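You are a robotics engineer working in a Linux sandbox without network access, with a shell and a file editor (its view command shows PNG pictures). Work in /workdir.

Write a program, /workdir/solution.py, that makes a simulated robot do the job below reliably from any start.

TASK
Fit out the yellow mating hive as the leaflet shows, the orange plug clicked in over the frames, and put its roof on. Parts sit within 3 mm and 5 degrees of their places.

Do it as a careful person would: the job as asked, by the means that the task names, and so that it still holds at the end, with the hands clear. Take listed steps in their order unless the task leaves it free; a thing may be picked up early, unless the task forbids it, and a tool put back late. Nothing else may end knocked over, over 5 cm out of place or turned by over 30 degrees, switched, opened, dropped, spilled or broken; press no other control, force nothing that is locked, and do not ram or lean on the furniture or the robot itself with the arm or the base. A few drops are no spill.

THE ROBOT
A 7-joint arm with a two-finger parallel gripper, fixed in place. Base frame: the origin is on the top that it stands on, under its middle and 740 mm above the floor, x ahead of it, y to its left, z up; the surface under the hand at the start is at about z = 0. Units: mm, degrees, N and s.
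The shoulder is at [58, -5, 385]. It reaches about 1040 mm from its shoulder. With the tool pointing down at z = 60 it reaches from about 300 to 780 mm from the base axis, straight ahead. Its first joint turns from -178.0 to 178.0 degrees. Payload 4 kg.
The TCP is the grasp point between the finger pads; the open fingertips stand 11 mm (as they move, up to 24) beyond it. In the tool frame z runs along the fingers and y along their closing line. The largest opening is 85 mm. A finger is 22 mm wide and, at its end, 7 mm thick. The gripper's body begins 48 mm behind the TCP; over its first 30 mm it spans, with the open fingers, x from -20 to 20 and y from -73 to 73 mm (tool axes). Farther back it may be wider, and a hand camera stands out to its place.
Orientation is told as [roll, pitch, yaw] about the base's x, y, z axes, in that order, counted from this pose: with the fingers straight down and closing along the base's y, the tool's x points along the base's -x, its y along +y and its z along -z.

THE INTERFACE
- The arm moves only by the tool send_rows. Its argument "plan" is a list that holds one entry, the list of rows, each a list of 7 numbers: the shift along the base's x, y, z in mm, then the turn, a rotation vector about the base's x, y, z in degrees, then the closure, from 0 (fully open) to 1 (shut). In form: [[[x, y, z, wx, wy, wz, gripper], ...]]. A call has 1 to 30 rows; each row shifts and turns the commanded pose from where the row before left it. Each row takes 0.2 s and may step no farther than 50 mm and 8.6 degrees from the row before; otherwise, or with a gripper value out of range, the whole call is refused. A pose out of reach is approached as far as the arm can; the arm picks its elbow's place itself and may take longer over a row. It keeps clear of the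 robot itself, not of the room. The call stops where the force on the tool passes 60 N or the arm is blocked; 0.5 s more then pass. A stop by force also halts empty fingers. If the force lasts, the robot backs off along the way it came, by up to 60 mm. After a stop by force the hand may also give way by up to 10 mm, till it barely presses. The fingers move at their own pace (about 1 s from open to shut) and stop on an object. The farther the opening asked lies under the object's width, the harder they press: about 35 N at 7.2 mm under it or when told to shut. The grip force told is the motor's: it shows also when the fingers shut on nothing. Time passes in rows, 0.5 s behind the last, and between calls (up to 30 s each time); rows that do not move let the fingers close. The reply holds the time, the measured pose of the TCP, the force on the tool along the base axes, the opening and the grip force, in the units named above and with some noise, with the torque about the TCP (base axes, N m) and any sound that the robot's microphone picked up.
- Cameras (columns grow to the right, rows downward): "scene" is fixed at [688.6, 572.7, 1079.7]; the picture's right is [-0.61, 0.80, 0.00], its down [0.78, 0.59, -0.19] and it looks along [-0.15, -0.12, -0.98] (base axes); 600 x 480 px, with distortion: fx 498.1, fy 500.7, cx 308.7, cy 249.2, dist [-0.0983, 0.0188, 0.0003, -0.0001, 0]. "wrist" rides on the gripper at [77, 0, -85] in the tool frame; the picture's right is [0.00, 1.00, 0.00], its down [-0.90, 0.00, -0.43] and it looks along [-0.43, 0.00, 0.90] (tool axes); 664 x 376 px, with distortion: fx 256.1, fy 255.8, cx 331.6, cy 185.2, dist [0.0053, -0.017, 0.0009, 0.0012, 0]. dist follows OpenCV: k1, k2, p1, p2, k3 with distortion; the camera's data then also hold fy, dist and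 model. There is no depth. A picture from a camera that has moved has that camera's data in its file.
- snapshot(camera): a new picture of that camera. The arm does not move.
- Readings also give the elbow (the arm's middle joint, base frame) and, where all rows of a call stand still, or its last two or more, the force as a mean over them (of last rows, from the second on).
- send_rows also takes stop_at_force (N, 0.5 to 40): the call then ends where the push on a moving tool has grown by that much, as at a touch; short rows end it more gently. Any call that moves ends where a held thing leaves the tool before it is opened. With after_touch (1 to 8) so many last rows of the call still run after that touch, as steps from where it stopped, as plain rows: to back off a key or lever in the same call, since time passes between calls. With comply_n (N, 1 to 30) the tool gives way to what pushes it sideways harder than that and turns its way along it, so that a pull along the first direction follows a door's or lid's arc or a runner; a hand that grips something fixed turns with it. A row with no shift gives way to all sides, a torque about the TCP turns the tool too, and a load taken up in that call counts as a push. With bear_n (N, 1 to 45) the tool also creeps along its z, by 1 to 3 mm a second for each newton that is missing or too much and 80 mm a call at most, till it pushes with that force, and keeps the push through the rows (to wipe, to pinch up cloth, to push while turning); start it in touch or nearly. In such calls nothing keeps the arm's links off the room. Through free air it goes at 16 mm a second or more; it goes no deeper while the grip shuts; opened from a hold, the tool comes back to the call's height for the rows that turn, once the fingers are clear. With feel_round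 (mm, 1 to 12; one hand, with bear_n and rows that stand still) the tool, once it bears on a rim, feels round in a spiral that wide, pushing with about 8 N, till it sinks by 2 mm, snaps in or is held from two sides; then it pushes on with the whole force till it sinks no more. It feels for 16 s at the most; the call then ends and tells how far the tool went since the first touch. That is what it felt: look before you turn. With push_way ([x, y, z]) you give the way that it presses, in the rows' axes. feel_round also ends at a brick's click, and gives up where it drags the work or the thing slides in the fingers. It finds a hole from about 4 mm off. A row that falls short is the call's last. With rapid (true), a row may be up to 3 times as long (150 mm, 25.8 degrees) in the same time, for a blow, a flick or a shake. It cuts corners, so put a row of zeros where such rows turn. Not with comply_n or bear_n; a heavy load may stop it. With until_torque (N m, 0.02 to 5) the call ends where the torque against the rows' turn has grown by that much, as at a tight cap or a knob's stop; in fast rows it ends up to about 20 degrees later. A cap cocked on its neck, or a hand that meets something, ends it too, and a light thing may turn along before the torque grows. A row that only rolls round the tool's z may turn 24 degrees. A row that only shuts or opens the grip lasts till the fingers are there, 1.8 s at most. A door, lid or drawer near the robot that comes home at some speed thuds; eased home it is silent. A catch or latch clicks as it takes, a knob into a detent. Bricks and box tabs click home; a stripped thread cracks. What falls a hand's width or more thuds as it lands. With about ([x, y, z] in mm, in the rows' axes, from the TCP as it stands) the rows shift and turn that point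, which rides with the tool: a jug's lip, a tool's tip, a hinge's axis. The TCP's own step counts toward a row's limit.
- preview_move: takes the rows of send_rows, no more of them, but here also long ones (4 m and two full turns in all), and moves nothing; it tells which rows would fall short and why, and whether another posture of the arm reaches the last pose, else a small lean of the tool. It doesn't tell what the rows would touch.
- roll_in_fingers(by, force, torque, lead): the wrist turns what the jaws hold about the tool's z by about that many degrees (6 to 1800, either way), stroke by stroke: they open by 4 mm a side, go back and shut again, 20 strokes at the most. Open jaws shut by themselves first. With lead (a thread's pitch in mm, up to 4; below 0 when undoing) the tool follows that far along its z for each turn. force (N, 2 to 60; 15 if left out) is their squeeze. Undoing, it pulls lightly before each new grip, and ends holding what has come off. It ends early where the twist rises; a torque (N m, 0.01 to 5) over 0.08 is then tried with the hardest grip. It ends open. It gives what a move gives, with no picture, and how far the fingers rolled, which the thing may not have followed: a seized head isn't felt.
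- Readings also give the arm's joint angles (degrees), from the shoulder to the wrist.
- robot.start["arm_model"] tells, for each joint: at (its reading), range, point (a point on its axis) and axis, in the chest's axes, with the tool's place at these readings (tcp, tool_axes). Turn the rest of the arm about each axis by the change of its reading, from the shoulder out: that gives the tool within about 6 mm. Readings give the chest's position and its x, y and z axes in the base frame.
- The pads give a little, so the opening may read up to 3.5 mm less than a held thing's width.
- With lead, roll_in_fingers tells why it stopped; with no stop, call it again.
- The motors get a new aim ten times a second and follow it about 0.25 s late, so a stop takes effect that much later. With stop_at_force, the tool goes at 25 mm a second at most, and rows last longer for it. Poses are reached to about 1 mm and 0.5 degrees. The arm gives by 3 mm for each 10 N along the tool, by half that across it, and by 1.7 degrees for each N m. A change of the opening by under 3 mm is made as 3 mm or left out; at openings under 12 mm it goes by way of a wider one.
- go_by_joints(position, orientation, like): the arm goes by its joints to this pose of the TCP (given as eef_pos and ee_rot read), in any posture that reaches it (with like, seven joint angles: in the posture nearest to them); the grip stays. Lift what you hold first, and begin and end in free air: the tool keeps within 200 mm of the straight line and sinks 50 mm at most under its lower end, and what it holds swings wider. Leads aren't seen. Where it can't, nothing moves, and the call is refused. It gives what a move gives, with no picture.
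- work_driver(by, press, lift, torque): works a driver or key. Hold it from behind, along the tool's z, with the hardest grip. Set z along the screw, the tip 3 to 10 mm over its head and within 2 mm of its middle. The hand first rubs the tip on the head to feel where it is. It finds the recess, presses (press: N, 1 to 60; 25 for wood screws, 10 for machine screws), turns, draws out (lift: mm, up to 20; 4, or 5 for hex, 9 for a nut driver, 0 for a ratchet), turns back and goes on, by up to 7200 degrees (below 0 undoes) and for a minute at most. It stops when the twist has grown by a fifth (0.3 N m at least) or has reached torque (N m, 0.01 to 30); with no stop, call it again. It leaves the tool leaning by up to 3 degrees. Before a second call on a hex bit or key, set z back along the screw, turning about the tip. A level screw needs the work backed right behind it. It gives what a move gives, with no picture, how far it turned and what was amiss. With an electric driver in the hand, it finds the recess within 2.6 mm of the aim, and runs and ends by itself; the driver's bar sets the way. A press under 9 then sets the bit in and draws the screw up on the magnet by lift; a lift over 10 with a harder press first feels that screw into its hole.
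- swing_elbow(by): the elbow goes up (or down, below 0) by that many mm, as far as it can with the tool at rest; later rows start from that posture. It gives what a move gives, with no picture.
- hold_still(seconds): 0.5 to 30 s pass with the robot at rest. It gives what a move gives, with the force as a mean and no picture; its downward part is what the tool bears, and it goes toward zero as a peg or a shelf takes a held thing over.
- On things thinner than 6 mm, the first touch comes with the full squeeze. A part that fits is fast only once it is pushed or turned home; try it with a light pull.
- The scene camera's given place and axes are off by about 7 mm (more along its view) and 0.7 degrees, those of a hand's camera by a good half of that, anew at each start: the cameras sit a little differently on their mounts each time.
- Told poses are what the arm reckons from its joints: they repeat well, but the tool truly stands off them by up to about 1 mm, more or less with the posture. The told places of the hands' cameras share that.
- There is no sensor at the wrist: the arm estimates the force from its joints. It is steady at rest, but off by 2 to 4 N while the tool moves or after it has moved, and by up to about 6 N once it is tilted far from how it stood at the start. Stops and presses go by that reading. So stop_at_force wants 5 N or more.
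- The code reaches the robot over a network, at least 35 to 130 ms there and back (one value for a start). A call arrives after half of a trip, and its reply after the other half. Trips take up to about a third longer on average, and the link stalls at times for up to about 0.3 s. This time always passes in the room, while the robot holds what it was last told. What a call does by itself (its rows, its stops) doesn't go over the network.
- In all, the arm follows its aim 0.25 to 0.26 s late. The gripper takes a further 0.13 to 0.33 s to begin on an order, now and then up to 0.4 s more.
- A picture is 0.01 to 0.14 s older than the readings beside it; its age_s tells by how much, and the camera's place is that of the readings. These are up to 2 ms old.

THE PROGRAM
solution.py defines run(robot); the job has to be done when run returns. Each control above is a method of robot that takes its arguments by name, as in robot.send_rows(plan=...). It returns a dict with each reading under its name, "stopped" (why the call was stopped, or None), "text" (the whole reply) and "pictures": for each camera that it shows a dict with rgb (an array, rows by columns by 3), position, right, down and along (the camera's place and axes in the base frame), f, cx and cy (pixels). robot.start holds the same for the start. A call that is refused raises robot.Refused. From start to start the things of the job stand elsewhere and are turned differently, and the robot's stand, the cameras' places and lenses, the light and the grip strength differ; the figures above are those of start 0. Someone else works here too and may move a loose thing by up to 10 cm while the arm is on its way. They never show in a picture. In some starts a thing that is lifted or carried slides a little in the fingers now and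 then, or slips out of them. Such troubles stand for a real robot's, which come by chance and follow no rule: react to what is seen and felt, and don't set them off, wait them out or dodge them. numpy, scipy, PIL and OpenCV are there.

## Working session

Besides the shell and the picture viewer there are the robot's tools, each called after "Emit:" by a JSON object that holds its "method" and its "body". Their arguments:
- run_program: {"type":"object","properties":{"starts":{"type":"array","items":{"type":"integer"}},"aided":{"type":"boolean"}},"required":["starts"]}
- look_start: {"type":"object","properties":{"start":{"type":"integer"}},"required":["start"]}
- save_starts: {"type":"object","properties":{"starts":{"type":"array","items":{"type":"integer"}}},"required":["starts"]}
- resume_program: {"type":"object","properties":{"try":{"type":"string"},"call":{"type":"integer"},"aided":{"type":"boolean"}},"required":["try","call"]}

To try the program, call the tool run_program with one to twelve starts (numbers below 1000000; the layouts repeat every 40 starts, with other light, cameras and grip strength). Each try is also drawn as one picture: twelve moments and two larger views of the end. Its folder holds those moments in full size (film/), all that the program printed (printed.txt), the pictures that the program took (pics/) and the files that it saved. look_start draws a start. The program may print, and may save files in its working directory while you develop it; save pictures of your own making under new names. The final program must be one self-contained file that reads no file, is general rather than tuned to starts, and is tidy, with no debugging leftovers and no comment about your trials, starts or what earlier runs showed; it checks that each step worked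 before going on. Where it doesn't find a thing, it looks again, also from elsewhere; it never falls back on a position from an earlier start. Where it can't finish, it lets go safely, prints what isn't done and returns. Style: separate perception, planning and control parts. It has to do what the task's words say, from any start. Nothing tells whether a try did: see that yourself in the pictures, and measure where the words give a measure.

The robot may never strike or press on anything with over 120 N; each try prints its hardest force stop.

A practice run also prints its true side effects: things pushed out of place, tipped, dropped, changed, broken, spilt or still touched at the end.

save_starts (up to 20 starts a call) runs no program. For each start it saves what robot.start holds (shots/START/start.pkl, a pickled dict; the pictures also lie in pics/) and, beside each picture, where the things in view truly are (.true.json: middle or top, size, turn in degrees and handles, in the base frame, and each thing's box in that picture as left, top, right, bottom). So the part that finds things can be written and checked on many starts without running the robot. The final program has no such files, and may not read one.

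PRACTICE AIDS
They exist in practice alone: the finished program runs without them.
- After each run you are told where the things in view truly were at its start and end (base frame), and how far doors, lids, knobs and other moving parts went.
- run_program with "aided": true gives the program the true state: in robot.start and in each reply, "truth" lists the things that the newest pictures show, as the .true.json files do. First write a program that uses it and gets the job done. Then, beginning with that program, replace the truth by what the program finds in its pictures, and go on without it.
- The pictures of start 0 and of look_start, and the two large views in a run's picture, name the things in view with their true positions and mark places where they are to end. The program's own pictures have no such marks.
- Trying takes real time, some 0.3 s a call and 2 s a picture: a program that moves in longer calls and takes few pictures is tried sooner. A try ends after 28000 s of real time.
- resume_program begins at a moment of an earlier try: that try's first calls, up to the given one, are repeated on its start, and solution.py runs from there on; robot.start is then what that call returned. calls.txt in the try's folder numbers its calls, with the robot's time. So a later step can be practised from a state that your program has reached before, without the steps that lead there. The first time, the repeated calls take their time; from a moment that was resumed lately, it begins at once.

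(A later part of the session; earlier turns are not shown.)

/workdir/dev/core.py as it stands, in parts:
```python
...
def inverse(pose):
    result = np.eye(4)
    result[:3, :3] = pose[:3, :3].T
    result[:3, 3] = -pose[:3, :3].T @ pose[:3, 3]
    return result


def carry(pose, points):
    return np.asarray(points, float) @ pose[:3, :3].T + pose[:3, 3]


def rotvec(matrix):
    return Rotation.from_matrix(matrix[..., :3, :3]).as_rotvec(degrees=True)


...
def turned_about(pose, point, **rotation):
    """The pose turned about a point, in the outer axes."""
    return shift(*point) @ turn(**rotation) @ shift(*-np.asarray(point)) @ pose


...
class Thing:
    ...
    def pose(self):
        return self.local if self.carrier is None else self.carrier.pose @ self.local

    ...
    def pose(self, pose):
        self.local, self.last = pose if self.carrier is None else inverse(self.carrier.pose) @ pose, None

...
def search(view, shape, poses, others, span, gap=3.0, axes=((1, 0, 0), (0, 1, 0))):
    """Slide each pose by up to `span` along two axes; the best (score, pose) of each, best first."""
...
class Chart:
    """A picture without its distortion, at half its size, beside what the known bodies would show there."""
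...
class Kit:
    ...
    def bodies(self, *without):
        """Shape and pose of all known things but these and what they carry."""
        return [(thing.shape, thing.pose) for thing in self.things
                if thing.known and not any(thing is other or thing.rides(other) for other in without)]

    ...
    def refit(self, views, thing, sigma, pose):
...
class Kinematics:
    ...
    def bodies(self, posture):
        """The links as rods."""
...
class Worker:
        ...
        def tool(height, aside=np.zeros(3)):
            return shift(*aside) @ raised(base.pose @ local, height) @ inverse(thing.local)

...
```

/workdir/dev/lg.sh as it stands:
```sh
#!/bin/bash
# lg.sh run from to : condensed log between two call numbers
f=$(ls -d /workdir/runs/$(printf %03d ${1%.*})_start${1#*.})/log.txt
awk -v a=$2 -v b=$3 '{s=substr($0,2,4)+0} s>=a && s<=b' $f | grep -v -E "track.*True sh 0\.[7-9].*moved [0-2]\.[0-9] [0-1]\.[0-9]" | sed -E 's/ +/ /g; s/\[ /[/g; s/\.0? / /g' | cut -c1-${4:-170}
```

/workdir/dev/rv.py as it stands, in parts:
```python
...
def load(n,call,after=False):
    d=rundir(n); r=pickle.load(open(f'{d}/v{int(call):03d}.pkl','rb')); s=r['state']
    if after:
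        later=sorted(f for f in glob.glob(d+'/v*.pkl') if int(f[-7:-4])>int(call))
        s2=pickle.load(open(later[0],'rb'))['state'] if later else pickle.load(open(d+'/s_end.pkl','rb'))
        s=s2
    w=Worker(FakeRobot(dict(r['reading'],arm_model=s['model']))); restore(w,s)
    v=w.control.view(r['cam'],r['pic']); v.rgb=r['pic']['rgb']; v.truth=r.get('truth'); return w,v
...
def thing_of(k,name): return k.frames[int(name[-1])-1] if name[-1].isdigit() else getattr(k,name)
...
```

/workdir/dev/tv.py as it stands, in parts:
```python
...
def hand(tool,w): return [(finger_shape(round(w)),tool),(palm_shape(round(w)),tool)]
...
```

```bash
cd /workdir/dev; ./lg.sh 19.17 0 215
```

```text
[0 0s] == survey cpu 0
[0 0s] find hive S sh 0.86 n 435 [744.8 -80.2 57 ] (2.2s)
[0 0s] find feeder S sh 0.85 n 148 [486 -132.5 45 ] 
[0 0s] find crown board S sh 0.93 n 233 [804.7 -416.9 12 ] 
[0 0s] find rack S sh 0.66 n 732 [516.2 183.8 15 ] (3.2s)
[0 0s] find roof S sh 0.82 n 377 [963.2 -295.3 31 ] 
[0 0s] find leaflet S sh 0.97 n 256 [484 -418 131.9] 
[0 0s] find gate S sh 0.85 n 83 [400 81.9 3.7] 
[0 0s] find plug S sh 0.76 n 60 [293 -187.9 13.8] 
[0 0s] find plug rest S sh 0.85 n 54 [387.6 -32.9 12 ] 
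[3 14s] sight_hive 0.90 
[6 20s] sight_hive 0.86 
[10 29s] sight_hive 0.86 
[10 29s] calibrate True[-5.82, -12.25, -1.69, -0.15, 0.86, -0.41] [-0.5, 2.15, 1.44, -0.32, 0.15, -0.31] 
[12 32s] == gate cpu 13
[14 33s] > inspect gate
[17 37s] find gate W sh 0.96 n 219 [385 91.3 3.6] 
[17 37s] plan gate None 
[17 37s] > shunt gate
[17 37s] shunt 17 [34 7.9 0 -0 -0 12 ] at [45 -71.5 111.5] (50.9s)
[17 37s] > pinch hive
[29 85s] set_opening width 6 F [2.2, 0.3, -0.2] 
[36 96s] > inspect hive
[39 100s] find hive W sh 0.74 n 488 [701.9 -42.5 56 ] 
[39 100s] plan gate None 
[39 100s] stage gate cost 12.6 w50 gc1.7 tw0 open 68/62 way [0 0 1.] tilt 4->4 entry 30 (7.0s)
[39 100s] > pinch gate
[52 124s] set_opening width 50 F [0.4, 2.4, 0.7] 
[53 126s] > lay_down 
[56 131s] gauge gate True sh 0.95 n 155 dpart [0.1 -0.4 -0.3 0.8 -0.2 0 ] in hive [342.9 -148.3 34.1 75.7 13.5 17 ] TRUE[-0.7 -0.1 0.7] 
[61 136s] ! send_rows {'stop_at_force': 6} stopped in row 6: touch [] F [2.1, 2.0, 2.4] z 32.2
[65 142s] > inspect gate
[68 144s] find gate W sh 0.97 n 219 [345.5 131 3.5] 
[68 144s] plan gate cost 8.4 w50 gc1.9 tw0 open 68/62 way [0 0 1.] tilt 41->29 entry 80 
[68 144s] > pinch gate
[82 162s] set_opening width 50 F [1.7, 1.5, 0.2] 
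[83 165s] > insert gate
[88 173s] gauge gate True sh 0.92 n 262 dpart [-0.1 3.7 -0.8 3.8 -0 0 ] in hive [-52.7 -78.6 125.1 10.6 0 0.1] TRUE[-0.8 5.8 -2.2] 
[88 173s] track hive W True sh 0.62 n 321 moved 1.8 0.2 TRUE[-1.1 0.1 -0.5] 
[93 177s] gauge gate True sh 0.93 n 262 dpart [-0 -0 -0 0 0 -0.] in hive [-52 -82.1 125.4 6.2 0.3 0.2] TRUE[-0.3 6.5 -1.6] 
[99 184s] gauge gate True sh 0.88 n 160 dpart [-0 0.1 -0.3 0 -0 0 ] in hive [-52.2 -74 58.4 6.8 -0.1 -0.2] TRUE[-0.5 5.6 -1.3] 
[106 191s] gauge gate True sh 0.83 n 88 dpart [0 -0.3 -0.4 -0.2 -0 -0.1] in hive [-52 -74.5 43 6.3 -0.2 -0 ] TRUE[-0.3 5.8 -0.9] 
[106 191s] track hive W True sh 0.66 n 397 moved 0.2 0.1 TRUE[-0.9 -0.2 -0.2] 
[108 195s] > verify gate
[110 196s] track gate W True sh 0.48 n 75 moved 2.9 1.9 local [-52.5 -71 12.6 1.1 1.5 0.1] TRUE[1.3 41.9 -44.6] 
[114 202s] track hive W True sh 0.67 n 600 moved 0.6 0 TRUE[-0.1 0.8 -0.1] 
[114 202s] track gate W False sh 0.25 n 69 moved 0 0 local [-52.5 -71 12.6 1.1 1.5 0.1] TRUE[1.9 41.9 -44.6] 
[118 209s] track gate W False sh 0.20 n 33 moved 0 0 local [-52.5 -71 12.6 1.1 1.5 0.1] TRUE[2.3 42.1 -43.3] 
[120 210s] plan gate None 
[120 210s] stage gate None (2.8s)
[120 210s] > shunt gate
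[120 210s] shunt 8 [-3.2 -0.2 -0.7 0.1 0.2 11 ] at [0 -71.5 111.5] (14.7s)
[120 210s] > pinch hive
[124 235s] track gate W False sh 0.26 n 62 moved 0 0 local [-52.5 -71 12.6 1.1 1.5 0.1] TRUE[1.7 41.8 -44.4] 
[132 244s] set_opening width 6 F [0.4, 2.8, 0.4] 
[135 249s] track hive W True sh 0.69 n 344 moved 1 0.5 TRUE[-1 0.3 -0.8] 
[139 253s] > inspect hive
[143 258s] find hive W sh 0.65 n 480 [699.6 -44.1 56.8] 
[143 258s] track hive W True sh 0.68 n 465 moved 0 0.1 TRUE[-0.6 0.1 0.2] 
[143 258s] track gate W None sh 0.33 n 21 moved 0 0 local [-52.5 -71 12.6 1.1 1.5 0.1] TRUE[12.1 44.4 -44.4] 
[143 258s] plan gate cost 4.5 w26 gc1.4 tw0 open 44/38 way [0 0 1.] tilt 41->42 entry 95 
[143 258s] > pinch gate
[148 267s] track gate W False sh 0.00 n 123 moved 0 0 local [-52.5 -71 12.6 1.1 1.5 0.1] TRUE[12 46.5 -44.1] 
[156 277s] set_opening width 0 F [1.6, 0.4, -1.7] 
[158 281s] > doubt gate
[158 281s] TROUBLE the gate could not be gripped
[161 283s] > hunt gate
[161 283s] > examine 
[164 288s] track feeder W None sh 0.00 n 0 moved 0 0 TRUE[-3 -1.2 -0 ] 
[164 288s] track crown board W None sh 0.59 n 11 moved 0 0 TRUE[-2.2 -1.4 0 ] 
[164 288s] track leaflet W None sh 0.00 n 0 moved 0 0 
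[164 288s] track plug W None sh 0.00 n 0 moved 0 0 TRUE[-5.1 -1.6 0.2] 
[167 293s] track crown board W None sh 0.65 n 14 moved 0 0 TRUE[-2.2 -1.4 0 ] 
[167 293s] track rack W None sh 0.00 n 0 moved 0 0 
[167 293s] track leaflet W None sh 0.00 n 0 moved 0 0 
[167 293s] track plug W None sh 0.00 n 0 moved 0 0 TRUE[-5.1 -1.6 0.2] 
[167 293s] track plug rest W None sh 0.72 n 16 moved 0 0 TRUE[-2.6 -0.1 -0 ] 
[171 304s] track feeder W None sh 0.00 n 0 moved 0 0 TRUE[-1.9 -0.2 0.3] 
[171 304s] track crown board W None sh 0.00 n 0 moved 0 0 TRUE[-2.2 -1.4 0 ] 
[171 304s] track leaflet W None sh 0.00 n 0 moved 0 0 
[171 304s] track plug W None sh 0.00 n 0 moved 0 0 TRUE[-5.1 -1.6 0.2] 
[171 304s] track plug rest W None sh 0.00 n 0 moved 0 0 TRUE[-2.6 -0.1 -0 ] 
[171 304s] seek gate sh 0.89 n 304 at [752.4 73.8 9.3] up [0.0, 1.0, 0.07] TRUE[-0.4 0.2 -1.3] (1.8s)
[171 304s] plan gate None 
[171 304s] stage gate cost 13.1 w50 gc1.7 tw0 open 68/62 way [0 0 1.] tilt 6->4 entry 30 (6.5s)
[171 304s] > pinch gate
[177 329s] track hive W True sh 0.64 n 438 moved 0.5 0.2 TRUE[-0.8 -0.1 -0.1] 
[185 339s] set_opening width 50 F [0.2, 2.8, 0.5] 
[186 341s] > lay_down 
[191 350s] gauge gate True sh 0.93 n 133 dpart [-0.5 1.9 -0.3 0.4 0.2 0 ] in hive [230.1 -99.4 34.4 74 20.9 26.3] TRUE[-0.6 -0.2 -1.1] 
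[196 355s] ! send_rows {'stop_at_force': 6} stopped in row 6: touch [] F [0.3, 3.3, 3.6] z 31.1
[200 361s] > inspect gate
[203 364s] find gate W sh 0.96 n 216 [432.2 33.5 3.5] 
[203 364s] plan gate cost 9.2 w50 gc1.9 tw0 open 68/62 way [0 0 1.] tilt 41->28 entry 80 
[203 364s] > pinch gate
```

```bash
cd /workdir/dev; cat rv.py | head -70; python rv.py 19.17 2 2 gate 130 88 93 99 106
```

```text
# replay helpers: saved snapshots of a try
from tv import *
import os,zlib
def rundir(n):
    a=str(n).split('.'); return glob.glob(f'/workdir/runs/{int(a[0]):03d}_start'+(a[1] if len(a)>1 else '*'))[0]
class FakeRobot:
    def __init__(s,r): s.start=r
def load(n,call,after=False):
    d=rundir(n); r=pickle.load(open(f'{d}/v{int(call):03d}.pkl','rb')); s=r['state']
    if after:
        later=sorted(f for f in glob.glob(d+'/v*.pkl') if int(f[-7:-4])>int(call))
        s2=pickle.load(open(later[0],'rb'))['state'] if later else pickle.load(open(d+'/s_end.pkl','rb'))
        s=s2
    w=Worker(FakeRobot(dict(r['reading'],arm_model=s['model']))); restore(w,s)
    v=w.control.view(r['cam'],r['pic']); v.rgb=r['pic']['rgb']; v.truth=r.get('truth'); return w,v
def restore(w,s):
    k=w.kit; allt=k.things+[k.hand]
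    if len(s['things'])<len(k.things): allt=k.things[:len(s['things'])]+[k.hand]
    for t,(l,c,*m) in zip(k.things,s['things']): t.local,t.carrier=l,None if c is None else allt[c]; t.sure,t.last=m or (True,None)
    k.bench=s['bench']
    for n,(e,g,*c) in s['cams'].items(): m=w.control.cameras[n]; m.error[:]=e; m.greys=g; m.calibrated=c[0] if c else e.any(); m.correct()
    [setattr(allt[i],'hints',p) for i,p in s.get('hints',{}).items()]; [w.control.cameras[n].palette.__setitem__(slice(None),np.frombuffer(zlib.decompress(p),np.float16).reshape((-1,)+SHADES)) for n,p in s.get('pal',{}).items()]; w.held=None if s['held'] is None else allt[s['held']]
def thing_of(k,name): return k.frames[int(name[-1])-1] if name[-1].isdigit() else getattr(k,name)
def where(t): return t.centre if t.known else carry(t.last,t.shape.centre)
def crop(v,im,point,half,s):
    u=(v.project(np.array(point,float))+.5)*s; h=int(half*s); im=np.pad(im,((h,h),(h,h),(0,0)))
    a,b=np.clip(u.astype(int),0,np.array(im.shape[1::-1])-2*h); return im[b:b+2*h,a:a+2*h]
def save(ims,cols,name='a.png'):
    h=max(i.shape[0] for i in ims); w=max(i.shape[1] for i in ims)
    ims=[np.pad(i,((0,h-i.shape[0]),(0,w-i.shape[1]),(0,0))) for i in ims]
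    while len(ims)%cols: ims.append(np.zeros_like(ims[0]))
    cv2.imwrite('/workdir/view/'+name,np.vstack([np.hstack(ims[i:i+cols]) for i in range(0,len(ims),cols)]))
if __name__=='__main__':
    # rv.py run scale cols thing|- half calls...   (suffix a: state after, r: raw)
    n,s,cols,name,half=sys.argv[1],float(sys.argv[2]),int(sys.argv[3]),sys.argv[4],int(sys.argv[5]); ims=[]
    for c in sys.argv[6:]:
        if ':' in c: n,c=c.split(':')
        w,v=load(n,c.rstrip('argt'),'a' in c)
        if 'g' in c: print(c,w.kit.gauge(v,w.held),w.held.local[:3,3])
        if 't' in c: print(c,w.kit.track(v,thing_of(w.kit,name)))
        im=draw(v,[] if 'r' in c else w.kit.bodies(),s=s)
        if name!='-': im=crop(v,im,where(thing_of(w.kit,name)),half,s).copy()
        cv2.putText(im,c,(4,14),0,.5,(0,255,255),1); ims.append(im)
    save(ims,cols)
```

View /workdir/view/a.png

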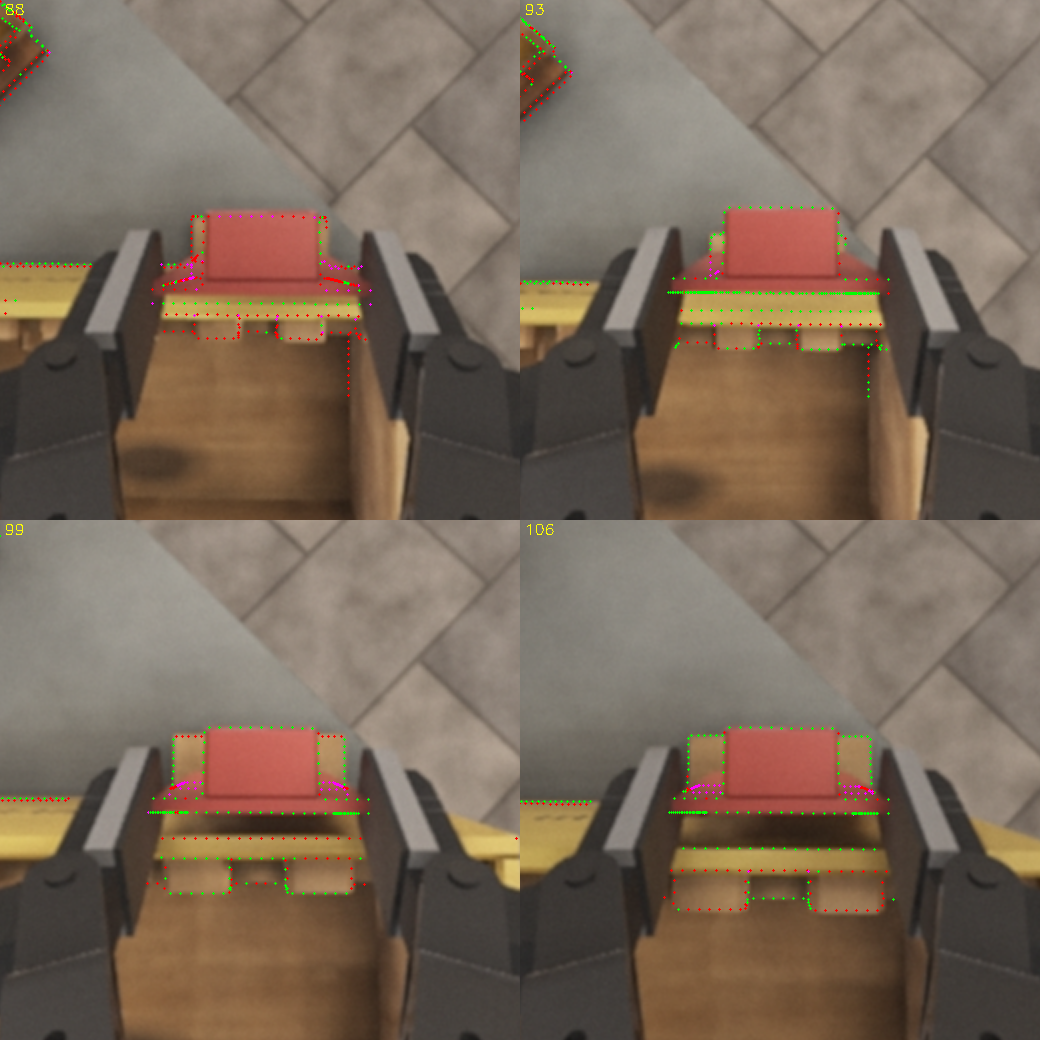

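```bash
cd /workdir/dev; cat p3_vision.py
```

```text
# =============================================================================
# Perception: pictures, outlines of the models in them, search and fitting
# =============================================================================

WRIST_MOUNT = shift(76.9, 0.0, -84.1) @ turn(-19.99, -19.95, 88.38)
SWELL = 0.6  # px by which blur and bevels may move a whole silhouette in or out

# Per material: hue and its spread (degrees), least and most saturation, least and most brightness.
# Brightness counts from the table's for coloured materials, and from that of the surroundings for grey ones.
COLOURS = {
    YELLOW: (46, 8, 0.34, 1.0, 0.4, 9), PINE: (36, 9, 0.18, 0.48, 0.6, 9), LINER: (29, 8, 0.26, 0.62, 0.15, 1.6),
    BROWN: (23, 7, 0.22, 0.62, 0.2, 1.6), COMB: (39, 11, 0.42, 1.0, 0.2, 9), WHITE: (0, 999, 0.0, 0.16, 1.1, 9),
    RED: (0, 12, 0.27, 1.0, 0.3, 9), BLUE: (215, 14, 0.33, 1.0, 0.1, 9), ORANGE: (25, 8, 0.5, 1.0, 0.7, 9),
    WAX: (41, 9, 0.33, 0.8, 0.7, 9), PLY: (39, 10, 0.15, 0.44, 0.98, 9), TIN: (0, 999, 0.0, 0.2, 1.04, 9),
    GREEN: (150, 35, 0.1, 1.0, 0.0, 0.8), HOLE: (0, 999, 0.0, 1.0, 0.0, 0.85), PAPER: (0, 999, 0.0, 0.15, 1.1, 9),
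}

# Shades are counted in steps of redness, blueness, brightness (as logarithms) and grain.
SHADES, SHADE_STEP, SHADE_ZERO = (36, 30, 12, 5), np.array([0.04, 0.08, 0.22, 0.077]), np.array([14, 20, 12, 0])


def ramp(value, width):
    return np.clip(0.5 + value / width, 0, 1)


def lookup(image, uv, interpolation=cv2.INTER_LINEAR):
    """Image values at an array of pixel positions with at least two leading axes."""
    flat = uv.reshape(len(uv), -1, 2).astype(np.float32)
    values = cv2.remap(image, flat, None, interpolation, borderMode=cv2.BORDER_REPLICATE)
    return values.reshape(uv.shape[:-1] + image.shape[2:])


def likeness_to(material, hue, saturation, brightness):
    """How well colours suit a material, from 0 to 1."""
    own, spread, pale, vivid, dark, bright = COLOURS[material]
    return (ramp(spread - np.abs((hue - own + 180) % 360 - 180), 8) * ramp(saturation - pale + 0.1 * (pale == 0), 0.1)
            * ramp(vivid - saturation + 0.1 * (vivid == 1), 0.1) * ramp(brightness - dark, 0.2)
            * ramp(bright - brightness, 0.3)).astype(np.float32)


class Camera:
    """What is known of the error in a camera's told pose, and of the colours that it gives the materials."""

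    def __init__(self, sigma):
        self.sigma, self.greys = np.array(sigma, float), []
        self.palette = np.zeros((len(MATERIALS) + 1,) + SHADES, np.float32)
        self.reset()

    def reset(self):
        self.error, self.correction, self.calibrated = np.zeros(6), np.eye(4), False

    def correct(self):
        self.correction = shift(*self.error[:3]) @ turn(*self.error[3:])

    @property
    def grey(self):
        """The colour of the table."""
        return np.median(self.greys, axis=0) if self.greys else np.full(3, 0.45)

    def balanced(self, rgb):
        """Hue, saturation and brightness of an image, less the camera's cast; the table's brightness is 1."""
        gain = (self.grey.mean() / self.grey * [0.97, 1.0, 1.02]) ** 0.7
        hue, saturation, value = cv2.split(cv2.cvtColor((rgb * gain).astype(np.float32), cv2.COLOR_RGB2HSV))
        return hue, saturation, value / np.float32(self.grey.max())

    def odds(self):
        """Log frequencies of each material's shades: loose ones for a part in new light, and strict ones."""
        counts = self.palette / (self.palette.sum((1, 2, 3, 4), keepdims=True) + 1e-9)
        near, far = (gaussian_filter(counts, spread, mode="nearest").reshape(len(counts), -1)
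                     for spread in ((0, 0.7, 0.7, 1.3, 0.6), (0, 1.8, 1.5, 3.5, 0.8)))
        red, blue, green, _ = ((np.indices(SHADES).reshape(4, -1).T + 0.5 - SHADE_ZERO) * SHADE_STEP).T
        colours = self.balanced(np.maximum(np.exp(np.dstack([red + green, green, blue + green])) - 0.02, 0))
        loose = 0.3 * near + 0.3 * far
        for material in set(COLOURS) - {WHITE, TIN, PAPER, HOLE}:
            likeness = likeness_to(material, *colours)[0]
            loose[material] += 0.4 * likeness / likeness.sum()
        return np.log(loose + 1e-5), np.log(0.9 * near + 0.1 * far + 2e-5)


class View:
    """One picture. `robot` lists the robot's bodies as (shape, pose); `tool` is given for the wrist camera."""

    def __init__(self, picture, camera, robot, tool=None):
        self.camera, self.robot, self.tool = camera, robot, tool
        self.told = shift(*picture["position"])
        self.told[:3, :3] = Rotation.from_matrix(np.c_[picture["right"], picture["down"], picture["along"]]).as_matrix()
        if tool is not None:
            self.told = tool @ WRIST_MOUNT
        self.focal = np.array([picture["f"], picture.get("fy", picture["f"])])
        self.middle = np.array([picture["cx"], picture["cy"]])
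        self.dist = np.array(picture.get("dist", np.zeros(5)), float)
        rgb = np.asarray(picture["rgb"], np.float32) / 255
        self.size = np.array(rgb.shape[1::-1])
        self.light = rgb ** 2
        smooth = cv2.GaussianBlur(rgb, (0, 0), 0.7)
        _, saturation, value = cv2.split(cv2.cvtColor(smooth, cv2.COLOR_RGB2HSV))
        grey = (saturation < 0.22) & (value > 0.2)
        if grey.sum() > 500:
            camera.greys.append(np.median(smooth[grey], axis=0))
        self.level, self.hsv, self.maps = float(camera.grey.max()), camera.balanced(smooth), {}

    @property
    def pose(self):
        return self.told @ self.camera.correction

    def distort(self, xy):
        k1, k2, p1, p2, k3 = self.dist
        x, y = xy[..., 0], xy[..., 1]
        r = np.minimum(x * x + y * y, 3.0)
        scale = 1 + r * (k1 + r * (k2 + r * k3))
        return np.stack([x * scale + 2 * p1 * x * y + p2 * (r + 2 * x * x),
                         y * scale + 2 * p2 * x * y + p1 * (r + 2 * y * y)], -1)

    def project(self, points):
        local = carry(inverse(self.pose), points)
        return self.distort(local[..., :2] / np.maximum(local[..., 2:], 1.0)) * self.focal + self.middle

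    def rays(self, uv):
        seen = (uv - self.middle) / self.focal
        xy = seen.copy()
        for _ in range(8):
            xy += seen - self.distort(xy)
        return unit(np.concatenate([xy, np.ones_like(xy[..., :1])], -1)) @ self.pose[:3, :3].T

    def on_level(self, uv, z):
        """Where the rays of these pixels meet a horizontal plane."""
        origin, rays = self.pose[:3, 3], self.rays(np.asarray(uv, float))
        return origin + rays * (z - origin[2]) / np.minimum(rays[..., 2:], -1e-3)

    def shows(self, uv, border=4):
        return np.all((uv > border) & (uv < self.size - 1 - border), -1)

    def scale(self, point):
        """Pixels per mm at a point."""
        return self.focal[0] / max(carry(inverse(self.pose), point)[2], 40.0)

    def likeness(self, material):
        """How well each pixel's colour suits a material, from 0 to 1."""
        if material not in self.maps:
            hue, saturation, brightness = self.hsv
            if material in (WHITE, TIN, PAPER):
                brightness = brightness / (cv2.blur(cv2.blur(brightness, (71, 71)), (71, 71)) + 1e-3)
            self.maps[material] = likeness_to(material, hue, saturation, brightness)
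        return self.maps[material]

    def suits(self, materials, uv):
        """The likeness of each row of pixel positions to that row's material."""
        result = np.zeros(uv.shape[:-1], np.float32)
        for material in set(materials.tolist()) & set(COLOURS):
            rows = materials == material
            result[rows] = lookup(self.likeness(material), uv[rows])
        return result

    def cast(self, bodies, rays):
        """Distance, material, face and body number of what each ray meets first."""
        origin, count = self.pose[:3, 3], len(rays)
        depth, material = np.full(count, np.inf), np.full(count, BACKGROUND)
        face, body = np.zeros(count, int), np.full(count, -1)
        for number, (shape, pose) in enumerate(bodies):
            towards = carry(pose, shape.centre) - origin
            near = np.flatnonzero(towards @ towards - (rays @ towards) ** 2 < shape.radius ** 2)
            if len(near):
                hit = shape.cast(carry(inverse(pose), origin), rays[near] @ pose[:3, :3])
                first = hit[0] < depth[near]
                rows = near[first]
                depth[rows], material[rows], face[rows], body[rows] = hit[0][first], hit[1][first], hit[2][first], number
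        return depth, material, face, body


class Outline:
    """Points on the visible edges of a shape, with the materials expected on the two sides of each."""

    def __init__(self, view, shape, pose, others, spacing=5.0, gap=1.3):
        eye = view.pose[:3, 3]
        points, along = self.edge_points(shape, carry(inverse(pose), eye), spacing / view.scale(carry(pose, shape.centre)))
        world = carry(pose, points)
        uv = view.project(world)
        tangent = view.project(world + 0.2 * along @ pose[:3, :3].T) - uv
        keep = view.shows(uv) & (np.linalg.norm(tangent, axis=1) > 0.02)
        depth = np.linalg.norm(world - eye, axis=1)
        keep[keep] = view.cast([(shape, pose)], unit(world[keep] - eye))[0] > depth[keep] - 0.3
        points, uv, depth, normal = points[keep], uv[keep], depth[keep], unit(tangent[keep])[:, ::-1] * (1, -1)
        offsets = np.array([-gap, gap, -2.4 * gap, 2.4 * gap])
        rays = view.rays(uv[:, None] + offsets[:, None] * normal[:, None]).reshape(-1, 3)
        far, material, face, body = (a.reshape(-1, 4) for a in view.cast([(shape, pose)] + others, rays))
        mine = body == 0
        edge = (material[:, 0] != material[:, 1]) | (face[:, 0] != face[:, 1]) | (body[:, 0] != body[:, 1])
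        edge &= mine[:, :2].any(1) & ~(mine & (material >= MESH))[:, :2].any(1)
        hidden = ((body > 0) & (far < depth[:, None] - 0.5)).any(1)
        keep = edge & ~hidden
        self.hidden = (edge & hidden).sum()
        flip = ~mine[keep, 0]
        self.points, self.uv, self.scale = points[keep], uv[keep], view.focal[0] / depth[keep]
        self.normal = np.where(flip[:, None], -normal[keep], normal[keep])
        self.inner = np.where(flip, material[keep, 1], material[keep, 0])
        self.outer = np.where(flip, material[keep, 0], material[keep, 1])
        self.clean = ((face[:, :2] == face[:, 2:]) & (material[:, :2] == material[:, 2:])).all(1)[keep]
        self.border, self.silhouette = self.inner != self.outer, ~mine[keep, :2].all(1)

    @staticmethod
    def edge_points(shape, eye, step):
        lines, points, along = [shape.edges], [], []
        for x, y, radius, z0, z1, material in shape.rods:
            angle = np.linspace(0, 2 * np.pi, max(12, int(8 * radius / step)), endpoint=False)
            for z in (z1,) if material == HOLE else (z0, z1):
                points.append(np.c_[x + radius * np.cos(angle), y + radius * np.sin(angle), 0 * angle + z])
                along.append(np.c_[-np.sin(angle), np.cos(angle), 0 * angle])
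            away = np.hypot(eye[0] - x, eye[1] - y)
            if away > radius and material != HOLE:
                for a in np.arctan2(eye[1] - y, eye[0] - x) + np.array([-1, 1]) * np.arccos(radius / away):
                    lines.append([[(x + radius * np.cos(a), y + radius * np.sin(a), z) for z in (z0, z1)]])
        lines = np.concatenate(lines)
        span = lines[:, 1] - lines[:, 0]
        counts = np.round(np.linalg.norm(span, axis=1) / step + 0.1).astype(int)
        line = np.repeat(np.arange(len(lines)), counts)
        part = (np.arange(len(line)) - np.repeat(np.cumsum(counts) - counts, counts) + 0.5) / counts[line]
        return np.vstack(points + [lines[line, 0] + part[:, None] * span[line]]), np.vstack(along + [unit(span[line])])

    def match(self, view, reach):
        """The offset along each normal to the best picture edge within reach (px), and that edge's merit."""
        steps = np.arange(-reach - 2.5, reach + 2.6, 0.5)
        uv = self.uv[:, None] + steps[:, None] * self.normal[:, None]
        across = self.normal[:, None, ::-1] * (1, -1)
        profile = sum(lookup(view.light, uv + k * across, cv2.INTER_CUBIC) for k in (-1.2, 0, 1.2)) / 3
        slope = np.linalg.norm(profile[:, 5:-3] - profile[:, 3:-5], axis=2)
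        before = np.linalg.norm(profile[:, 4:-4] - profile[:, 2:-6], axis=2)
        after = np.linalg.norm(profile[:, 6:-2] - profile[:, 4:-4], axis=2)
        strength = np.minimum(slope / (profile[:, 4:-4].mean(2) + 0.15 * view.level ** 2) / 0.3, 1.5)
        own, other = view.suits(self.inner, uv), view.suits(self.outer, uv)
        colour = np.where(self.border[:, None], own[:, :-8] * (1 - 0.6 * own[:, 8:]) + 0.3 * other[:, 8:],
                          0.7 * np.minimum(own[:, :-8], own[:, 8:]))
        merit = (slope >= before) * (slope > after) * strength * (0.15 + colour)
        best = (merit * np.exp(-(steps[4:-4] / (reach + 0.5)) ** 2)).argmax(1)
        a, b, c, merit = (values[np.arange(len(best)), best] for values in (before, slope, after, merit))
        return steps[4:-4][best] + np.clip(0.25 * (a - c) / (a - 2 * b + c - 1e-9), -0.3, 0.3), merit


def agreement(view, shape, pose, others):
    """The share of a shape's border that the picture bears out, and how many points of that border show."""
    outline = Outline(view, shape, pose, others, spacing=2.5)
    count = int(outline.border.sum())
    if count < 6:
        return 0.0, 0
    tolerance = np.maximum(0.55 * outline.scale, 1.1 if view.tool is None or view.camera.calibrated else 2.2)
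    offset, merit = outline.match(view, round(min(tolerance.max() + 0.9, 3)))
    if outline.silhouette.sum() > 40:
        offset -= outline.silhouette * np.clip(np.median(offset[outline.silhouette]), -SWELL, SWELL)
    good = ramp(merit - 0.25, 0.25) * ramp(tolerance - np.abs(offset), 0.8)
    return good[outline.border].sum() / (count + 6), count


def search(view, shape, poses, others, span, gap=3.0, axes=((1, 0, 0), (0, 1, 0))):
    """Slide each pose by up to `span` along two axes; the best (score, pose) of each, best first."""
    results, axes = [], np.array(axes, float)
    for pose in poses:
        scale = view.scale(carry(pose, shape.centre))
        spacing = np.clip(shape.radius * scale / 14, 2.5, 12)
        outline = Outline(view, shape, pose, others, spacing, gap)
        rows = np.flatnonzero(outline.border)
        if len(rows) < 8:
            continue
        count = int(min(span * scale / (0.7 * gap), 20)) + 1
        grid = np.stack(np.meshgrid(*[np.linspace(-span, span, 2 * count + 1)] * 2), -1).reshape(-1, 2)
        world = carry(pose, outline.points[rows])
        motion = np.stack([view.project(world + axis) - outline.uv[rows] for axis in axes], 1)
        uv = outline.uv[rows, None] + grid @ motion
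        inside, outside = (uv + side * gap * outline.normal[rows, None] for side in (-1, 1))
        inner, outer = outline.inner[rows], outline.outer[rows]
        score = view.suits(inner, inside) - 0.7 * view.suits(inner, outside)
        known = np.isin(outer, list(COLOURS))[:, None]
        score = np.where(known, (score + view.suits(outer, outside) - 0.7 * view.suits(outer, inside)) / 2, score)
        score = (score * view.shows(uv, 0)).sum(0) / (len(rows) + 0.3 * outline.hidden + 4)
        results.append((score.max(), shift(*(grid[score.argmax()] @ axes)) @ pose))
    return sorted(results, key=lambda result: -result[0])


class Unknown:
    """A pose to be fitted: it may leave `start` by steps of size `sigma` along and about the axes of `pivot`."""

    def __init__(self, shape, start, pivot, sigma, others):
        self.shape, self.start, self.pivot, self.others = shape, start, pivot, others
        self.sigma, self.error = np.array(sigma, float), np.zeros(6)

    @property
    def pose(self):
        return self.pivot @ shift(*self.error[:3]) @ turn(*self.error[3:]) @ inverse(self.pivot) @ self.start


def fit(views, unknowns, reaches=(4, 3, 2, 1.5, 1.5), calibrate=False):
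    """Move the unknown poses, and with `calibrate` the cameras too, until model edges lie on picture edges."""
    blocks = [(unknown.error, unknown.sigma) for unknown in unknowns]
    cameras = list({view.camera: 0 for view in views if calibrate})
    blocks += [(camera.error, camera.sigma) for camera in cameras]
    column = {id(error): 6 * i for i, (error, _) in enumerate(blocks)}
    pairs = list(itertools.product(views, unknowns))
    prior = np.concatenate([sigma for _, sigma in blocks] + [np.full(len(pairs), SWELL)]) ** -2.0
    for reach in reaches:
        jacobians, offsets, weights = [], [], []
        for number, (view, unknown) in enumerate(pairs):
            outline = Outline(view, unknown.shape, unknown.pose, unknown.others + view.robot,
                              np.clip(unknown.shape.radius * view.scale(unknown.pose[:3, 3]) / 20, 2.5, 6))
            if len(outline.uv) < 6:
                continue
            offset, merit = outline.match(view, reach)
            world = carry(unknown.pose, outline.points)
            pull = np.stack([np.sum((view.project(world + 0.1 * axis) - outline.uv) * outline.normal, 1) / 0.1
                             for axis in np.eye(3)], 1)
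            jacobian = np.zeros((len(world), len(prior)))
            jacobian[:, 6 * len(blocks) + number] = outline.silhouette
            pivot = unknown.pivot @ shift(*unknown.error[:3])
            for error, frame, sign in ((unknown.error, pivot, 1), (view.camera.error, view.pose, -1)):
                if id(error) in column:
                    moment = np.radians(np.cross(world - frame[:3, 3], pull))
                    start = column[id(error)]
                    jacobian[:, start:start + 6] = sign * np.hstack([pull @ frame[:3, :3], moment @ frame[:3, :3]])
            jacobians.append(jacobian)
            offsets.append(offset)
            weights.append(np.minimum(merit / 0.4, 1) ** 2 * np.where(outline.clean, 1.0, 0.3))
        if not jacobians:
            return
        jacobian, offset, weight = np.vstack(jacobians), np.concatenate(offsets), np.concatenate(weights)
        state, step = np.concatenate([error for error, _ in blocks] + [np.zeros(len(pairs))]), np.zeros(len(prior))
        for tolerance in reach * np.array([0.8, 0.5, 0.35, 0.3]):
            weighted = jacobian.T * (2 * weight / (1 + ((offset - jacobian @ step) / tolerance) ** 2) ** 2)
            step = np.linalg.solve(weighted @ jacobian + np.diag(prior), weighted @ offset - prior * state)
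        for i, (error, _) in enumerate(blocks):
            error += step[6 * i:6 * i + 6]
        for camera in cameras:
            camera.correct()



def reconcile(views, sightings, unknown):
    """Find the cameras' errors and the one pose that explain the poses in which a shape seems to stand."""
    cameras = list(dict.fromkeys(view.camera for view in views))
    points, sigma = unknown.shape.skin(40), np.array([owner.sigma for owner in [unknown] + cameras])
    seen = [view.project(carry(pose, points)) for view, pose in zip(views, sightings)]

    def residuals(scaled):
        for owner, error in zip([unknown] + cameras, scaled.reshape(-1, 6) * sigma):
            owner.error[:] = error
        for camera in cameras:
            camera.correct()
        misses = [(view.project(carry(unknown.pose, points)) - uv)[view.shows(uv)] for view, uv in zip(views, seen)]
        return np.r_[np.vstack(misses).ravel() / 2, scaled]
    residuals(least_squares(residuals, np.zeros(sigma.size), loss="soft_l1").x)


# =============================================================================
# Perception: the search for a part that has fallen and may lie in any pose
# =============================================================================

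class Chart:
    """A picture without its distortion, at half its size, beside what the known bodies would show there."""

    def __init__(self, view, bodies):
        self.view, self.eye, self.size = view, view.pose[:3, 3], view.size // 2
        self.lens = np.c_[np.diag(np.r_[view.focal / 2, 0])[:, :2], np.r_[view.middle / 2, 1]] @ inverse(view.pose)[:3]
        pixels = np.dstack(np.meshgrid(*[np.arange(size) for size in self.size], [1.0]))
        rays = pixels.reshape(-1, 3) @ np.linalg.inv(self.lens[:, :3]).T
        depth, material, _, _ = view.cast(bodies + view.robot, unit(rays))
        self.depth, self.material = (depth / np.linalg.norm(rays, axis=1)).astype(np.float32), material
        rgb = np.sqrt(view.light) + 0.02
        red, green, blue = np.log(cv2.split(cv2.GaussianBlur(rgb, (0, 0), 0.9)))
        grain = cv2.blur(np.abs(np.log(rgb[..., 1]) - cv2.GaussianBlur(green, (0, 0), 1.2)), (5, 5))
        traits = np.dstack([red - green, blue - green, green, np.sqrt(np.abs(grain))])
        uv = view.project(self.eye + 100 * rays).reshape(*self.size[::-1], 2)
        steps = lookup(traits, uv).reshape(-1, 4) / SHADE_STEP + SHADE_ZERO
        self.shade = np.ravel_multi_index(steps.astype(int).T, SHADES, mode="clip")
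        self.clues = None

    def learn(self, but=()):
        """Add the picture's colours to those that the camera knows for each material."""
        plan, kernel = self.material.reshape(self.size[::-1]).astype(np.float32), np.ones((3, 3))
        plain = (cv2.erode(plan, kernel) == cv2.dilate(plan, kernel)).ravel()
        palette = self.view.camera.palette.reshape(len(MATERIALS) + 1, -1)
        for material in np.setdiff1d(self.material[plain], but).astype(int):
            shades = self.shade[plain & (self.material == material)]
            palette[material] += np.bincount(shades, minlength=palette.shape[1]) / np.sqrt(len(shades))

    def weigh(self, odds):
        """For each material, how much better each pixel suits it than what is expected there, from -1 to 1."""
        sought, expected = odds
        self.clues = np.clip((sought[:, self.shade] - expected[self.material, self.shade]) / 2.5, -1, 1)
        return self

    def read(self, clues, materials, seen):
        """The clues at points in the lens's coordinates, 0 for those that do not show."""
        column, row, depth = seen[..., 0, :], seen[..., 1, :], np.maximum(seen[..., 2, :], 1)
        column, row = (column / depth + 0.5).astype(np.int32), (row / depth + 0.5).astype(np.int32)
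        inside = (column > 0) & (column < self.size[0]) & (row > 0) & (row < self.size[1]) & (depth > 60)
        pixel = (row * self.size[0] + column) * inside
        return clues.take(materials * len(self.depth) + pixel) * (inside & (depth < self.depth[pixel] + 2))


FLIPS = [turn(x=180), turn(y=180), turn(z=180), turn(x=90), turn(x=-90)]
SIGHTS = Rotation.random(300, random_state=0).apply(UP)


@functools.lru_cache(None)
def aspects(shape):
    """For each direction of sight: points spread over what shows of a shape, their materials, and that area."""
    points, materials, areas = [], [], []
    rank = np.arange(2500)
    disc = shape.radius * np.sqrt(rank / len(rank))[:, None] * np.c_[np.cos(2.39996 * rank), np.sin(2.39996 * rank)]
    for sight in SIGHTS:
        rays = unit(disc @ np.linalg.svd([sight])[2][1:] - 1000 * sight)
        depth, material, _ = shape.cast(shape.centre + 1000 * sight, rays)
        hits = np.flatnonzero(np.isfinite(depth))
        picks = np.random.default_rng(0).choice(hits, 240, replace=len(hits) < 240)
        points.append(np.c_[1000 * sight + depth[picks, None] * rays[picks], np.ones(len(picks))].T)
        materials.append(material[picks])
        areas.append(len(hits))
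    return np.array(points, np.float32), np.array(materials), np.array(areas) / max(areas)


class Quest:
    """Searches a box of space for the poses of a shape that best explain what is new in several charts."""

    CELL = 4.0

    def __init__(self, charts, shape, bodies, centre, span):
        self.charts, self.shape, self.random = charts, shape, np.random.default_rng(0)
        self.low, self.centre, self.span = np.r_[centre - span - shape.radius, -10], centre, span
        self.solid = np.zeros(((np.r_[centre + span + shape.radius, 260] - self.low) // self.CELL).astype(int), bool)
        self.solid[:, :, :2] = True
        for other, pose in bodies:
            for low, high in zip(other.low[:len(other.boxes)] + 1.8, other.high - 1.7):
                inner = np.stack(np.meshgrid(*map(np.arange, low, high, [3.0] * 3)), -1).reshape(-1, 3)
                self.solid.flat[self.cells(carry(pose, inner))] = True
        self.skin = self.random.permutation(shape.skin(6))[:120] - shape.centre

    def cells(self, points):
        steps = np.moveaxis((points - self.low) / self.CELL, -1, 0).astype(int)
        return np.ravel_multi_index(steps, self.solid.shape, mode="clip")

    def rate(self, poses, count=240):
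        """Scores for poses of the shape's middle, from that many points in each chart."""
        points, materials, areas = aspects(self.shape)
        turns, middles = poses[:, :3, :3], poses[:, :3, 3]
        skin = self.skin[:count] @ turns.transpose(0, 2, 1) + middles[:, None]
        scores = -2.0 * self.solid.take(self.cells(skin)).mean(1)
        for chart in self.charts:
            sight = (np.einsum("nij,ni->nj", turns, chart.eye - middles) @ SIGHTS.T).argmax(1)
            seen = (chart.lens @ poses).astype(np.float32) @ points[sight, :, :count]
            clues = chart.read(chart.clues, materials[sight, :count], seen)
            nearness = (260 / np.maximum(seen[:, 2].mean(1), 150)) ** 2
            scores += clues.mean(1) * areas[sight] * nearness / len(self.charts)
        return scores

    def sites(self, count):
        """Places for the shape's middle, drawn by how much the pictures speak for them."""
        steps = np.arange(-self.span, self.span, 8.0)
        sites = np.stack(np.meshgrid(self.centre[0] + steps, self.centre[1] + steps, np.arange(4, 180, 8.0), [1.0]))
        sites, support = sites.reshape(4, -1), 0
        for chart in self.charts:
            clues = chart.clues[np.unique(self.shape.material)].max(0).reshape(chart.size[::-1])
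            size = 0.12 * self.shape.radius * chart.view.scale(np.r_[self.centre, 50])
            support = support + chart.read(cv2.GaussianBlur(clues, (0, 0), size), 0, chart.lens @ sites)
        weight = np.maximum(support, 1e-3).astype(float) ** 4
        return sites[:3, self.random.choice(len(weight), count, p=weight / weight.sum())].T

    def climb(self, poses, size, count):
        """Each pose, or a better one at about this angle (radians) from it; the best first, without repeats."""
        tries = np.repeat(poses[:, None], 30, axis=1)
        steps = self.random.normal(0, size, (len(tries), 30, 6)) * np.linspace(0, 1, 30)[:, None] ** 0.5
        turns = Rotation.from_rotvec(steps[..., 3:].reshape(-1, 3)).as_matrix().reshape(-1, 30, 3, 3)
        tries[..., :3, :3] = turns @ tries[..., :3, :3]
        tries[..., :3, 3] += 0.5 * self.shape.radius * steps[..., :3]
        scores = self.rate(tries.reshape(-1, 4, 4), count).reshape(-1, 30)
        order = np.argsort(-scores.max(1))
        poses = tries[order, scores.argmax(1)[order]]
        traits = (poses[:, :3] / (1, 1, 1, 0.5 * self.shape.radius)).reshape(len(poses), -1)
        return poses[~np.tril(cdist(traits, traits) < 0.35, -1).any(1)]

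    def best(self, hints):
        """The best poses that climbs from the hints and from many chance poses arrive at."""
        poses = np.tile(np.eye(4), (30000, 1, 1))
        poses[:, :3, :3] = Rotation.random(len(poses), random_state=0).as_matrix()
        poses[:, :3, 3] = self.sites(len(poses))
        poses = poses[np.argsort(-self.rate(poses, 40))]
        for keep, size, count in ((800, 0.3, 40), (600, 0.2, 40), (400, 0.15, 60), (200, 0.1, 60)):
            poses = self.climb(poses[:keep], size, count)
        flipped = [pose @ flip for pose in poses[:20] for flip in FLIPS]
        poses = np.array([hint @ shift(*self.shape.centre) for hint in hints] + flipped + list(poses[:80]))
        for size, count in ((0.12, 80), (0.08, 80), (0.05, 120), (0.03, 240), (0.02, 240)):
            poses = self.climb(poses, size, count)[:round(1000 * size) + 20]
        return poses @ shift(*-self.shape.centre)
```

```bash
cd /workdir/dev; export OMP_NUM_THREADS=1; cat > t30.py <<'EOF'
from rv import *
import sys
run,name=sys.argv[1],sys.argv[2]
for c in sys.argv[3:]:
    w,v=load(run,c); k=w.kit; part=thing_of(k,name); tool=k.hand.pose
    tr=[np.array(x['centre']) for x in (v.truth or []) if x['name'].split()[-1] in part.name.split()]
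    print(c,'camera in part',(inverse(part.pose)@v.pose)[:3,3].round(0), 'part in tool',part.local[:3,3].round(0))
    for a in range(-24,25,4):
        P=tool@turned_about(part.local,(0,0,15),y=a)
        g=search(v,part.shape,[P],k.bodies(part)+v.robot,6,2.0,tool[:3,[0,2]].T)
        f=k.refit([v],part,(3,0.7,3,0.4,2,0.4),g[0][1])
        ang=rotvec(inverse(tool)@f.pose@inverse(part.local))[1]
        ch=Chart(v,k.bodies(part))
        print(a,'search %.2f'%g[0][0],'-> %.1f sh %.3f n %d'%(ang,f.share,f.count),min([t-carry(f.pose,part.shape.centre) for t in tr],key=np.linalg.norm).round(1) if tr else '')
EOF
python t30.py 19.17 gate 88 99
```

```text
88 camera in part [  1.  -9. 195.] part in tool [-45.   0.  71.]
-24 search 0.29 -> -27.9 sh 0.244 n 199 [-0.6 19.8 -5.3]
-20 search 0.28 -> -19.5 sh 0.272 n 198 [-0.8 15.5 -5.4]
-16 search 0.27 -> -13.4 sh 0.464 n 222 [-0.2  9.1  0.2]
-12 search 0.39 -> -10.8 sh 0.619 n 230 [-0.2 10.4 -0.5]
-8 search 0.50 -> -6.9 sh 0.571 n 217 [-0.7  4.1 -1.4]
-4 search 0.59 -> -3.7 sh 0.928 n 261 [-0.8  5.9 -0.8]
0 search 0.39 -> 0.8 sh 0.466 n 173 [-0.5  3.2  2.3]
4 search 0.59 -> 5.1 sh 0.920 n 164 [-0.9 -0.2 -1.3]
8 search 0.55 -> 5.0 sh 0.907 n 165 [-0.9 -0.  -0.1]
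12 search 0.41 -> 11.3 sh 0.360 n 160 [-1.   3.2 -5. ]
16 search 0.34 -> 11.7 sh 0.372 n 156 [-0.9  3.2 -4.1]
20 search 0.29 -> 20.1 sh 0.409 n 151 [ -1.7  -6.5 -10.2]
24 search 0.25 -> 24.2 sh 0.183 n 181 [-0.9 -3.3 -1.5]
99 camera in part [  1.   0. 196.] part in tool [-48.   0.  69.]
-24 search 0.34 -> -23.7 sh 0.393 n 111 [-0.  19.5 -2.5]
-20 search 0.50 -> -21.9 sh 0.512 n 79 [-0.1 18.4 -0.2]
-16 search 0.52 -> -20.1 sh 0.640 n 62 [-0.1 17.3  0.6]
-12 search 0.47 -> -9.5 sh 0.593 n 69 [-0.5 11.9 -4. ]
-8 search 0.42 -> -4.9 sh 0.496 n 96 [-0.1  6.4  2.2]
-4 search 0.35 -> -0.5 sh 0.862 n 130 [-0.1  5.9  2.9]
0 search 0.47 -> 0.0 sh 0.888 n 159 [-0.5  5.6 -0.9]
4 search 0.38 -> 4.6 sh 0.627 n 172 [-0.6  2.5 -0.2]
8 search 0.70 -> 8.8 sh 0.941 n 165 [-0.7 -0.4 -0.2]
12 search 0.50 -> 8.8 sh 0.931 n 166 [-0.7 -0.3  2. ]
16 search 0.39 -> 12.7 sh 0.477 n 167 [-0.7  2.  -0.9]
20 search 0.30 -> 13.8 sh 0.435 n 164 [-0.5  1.3 -0.9]
24 search 0.26 -> 23.7 sh 0.413 n 153 [-1.3 -5.8 -7.1]
```

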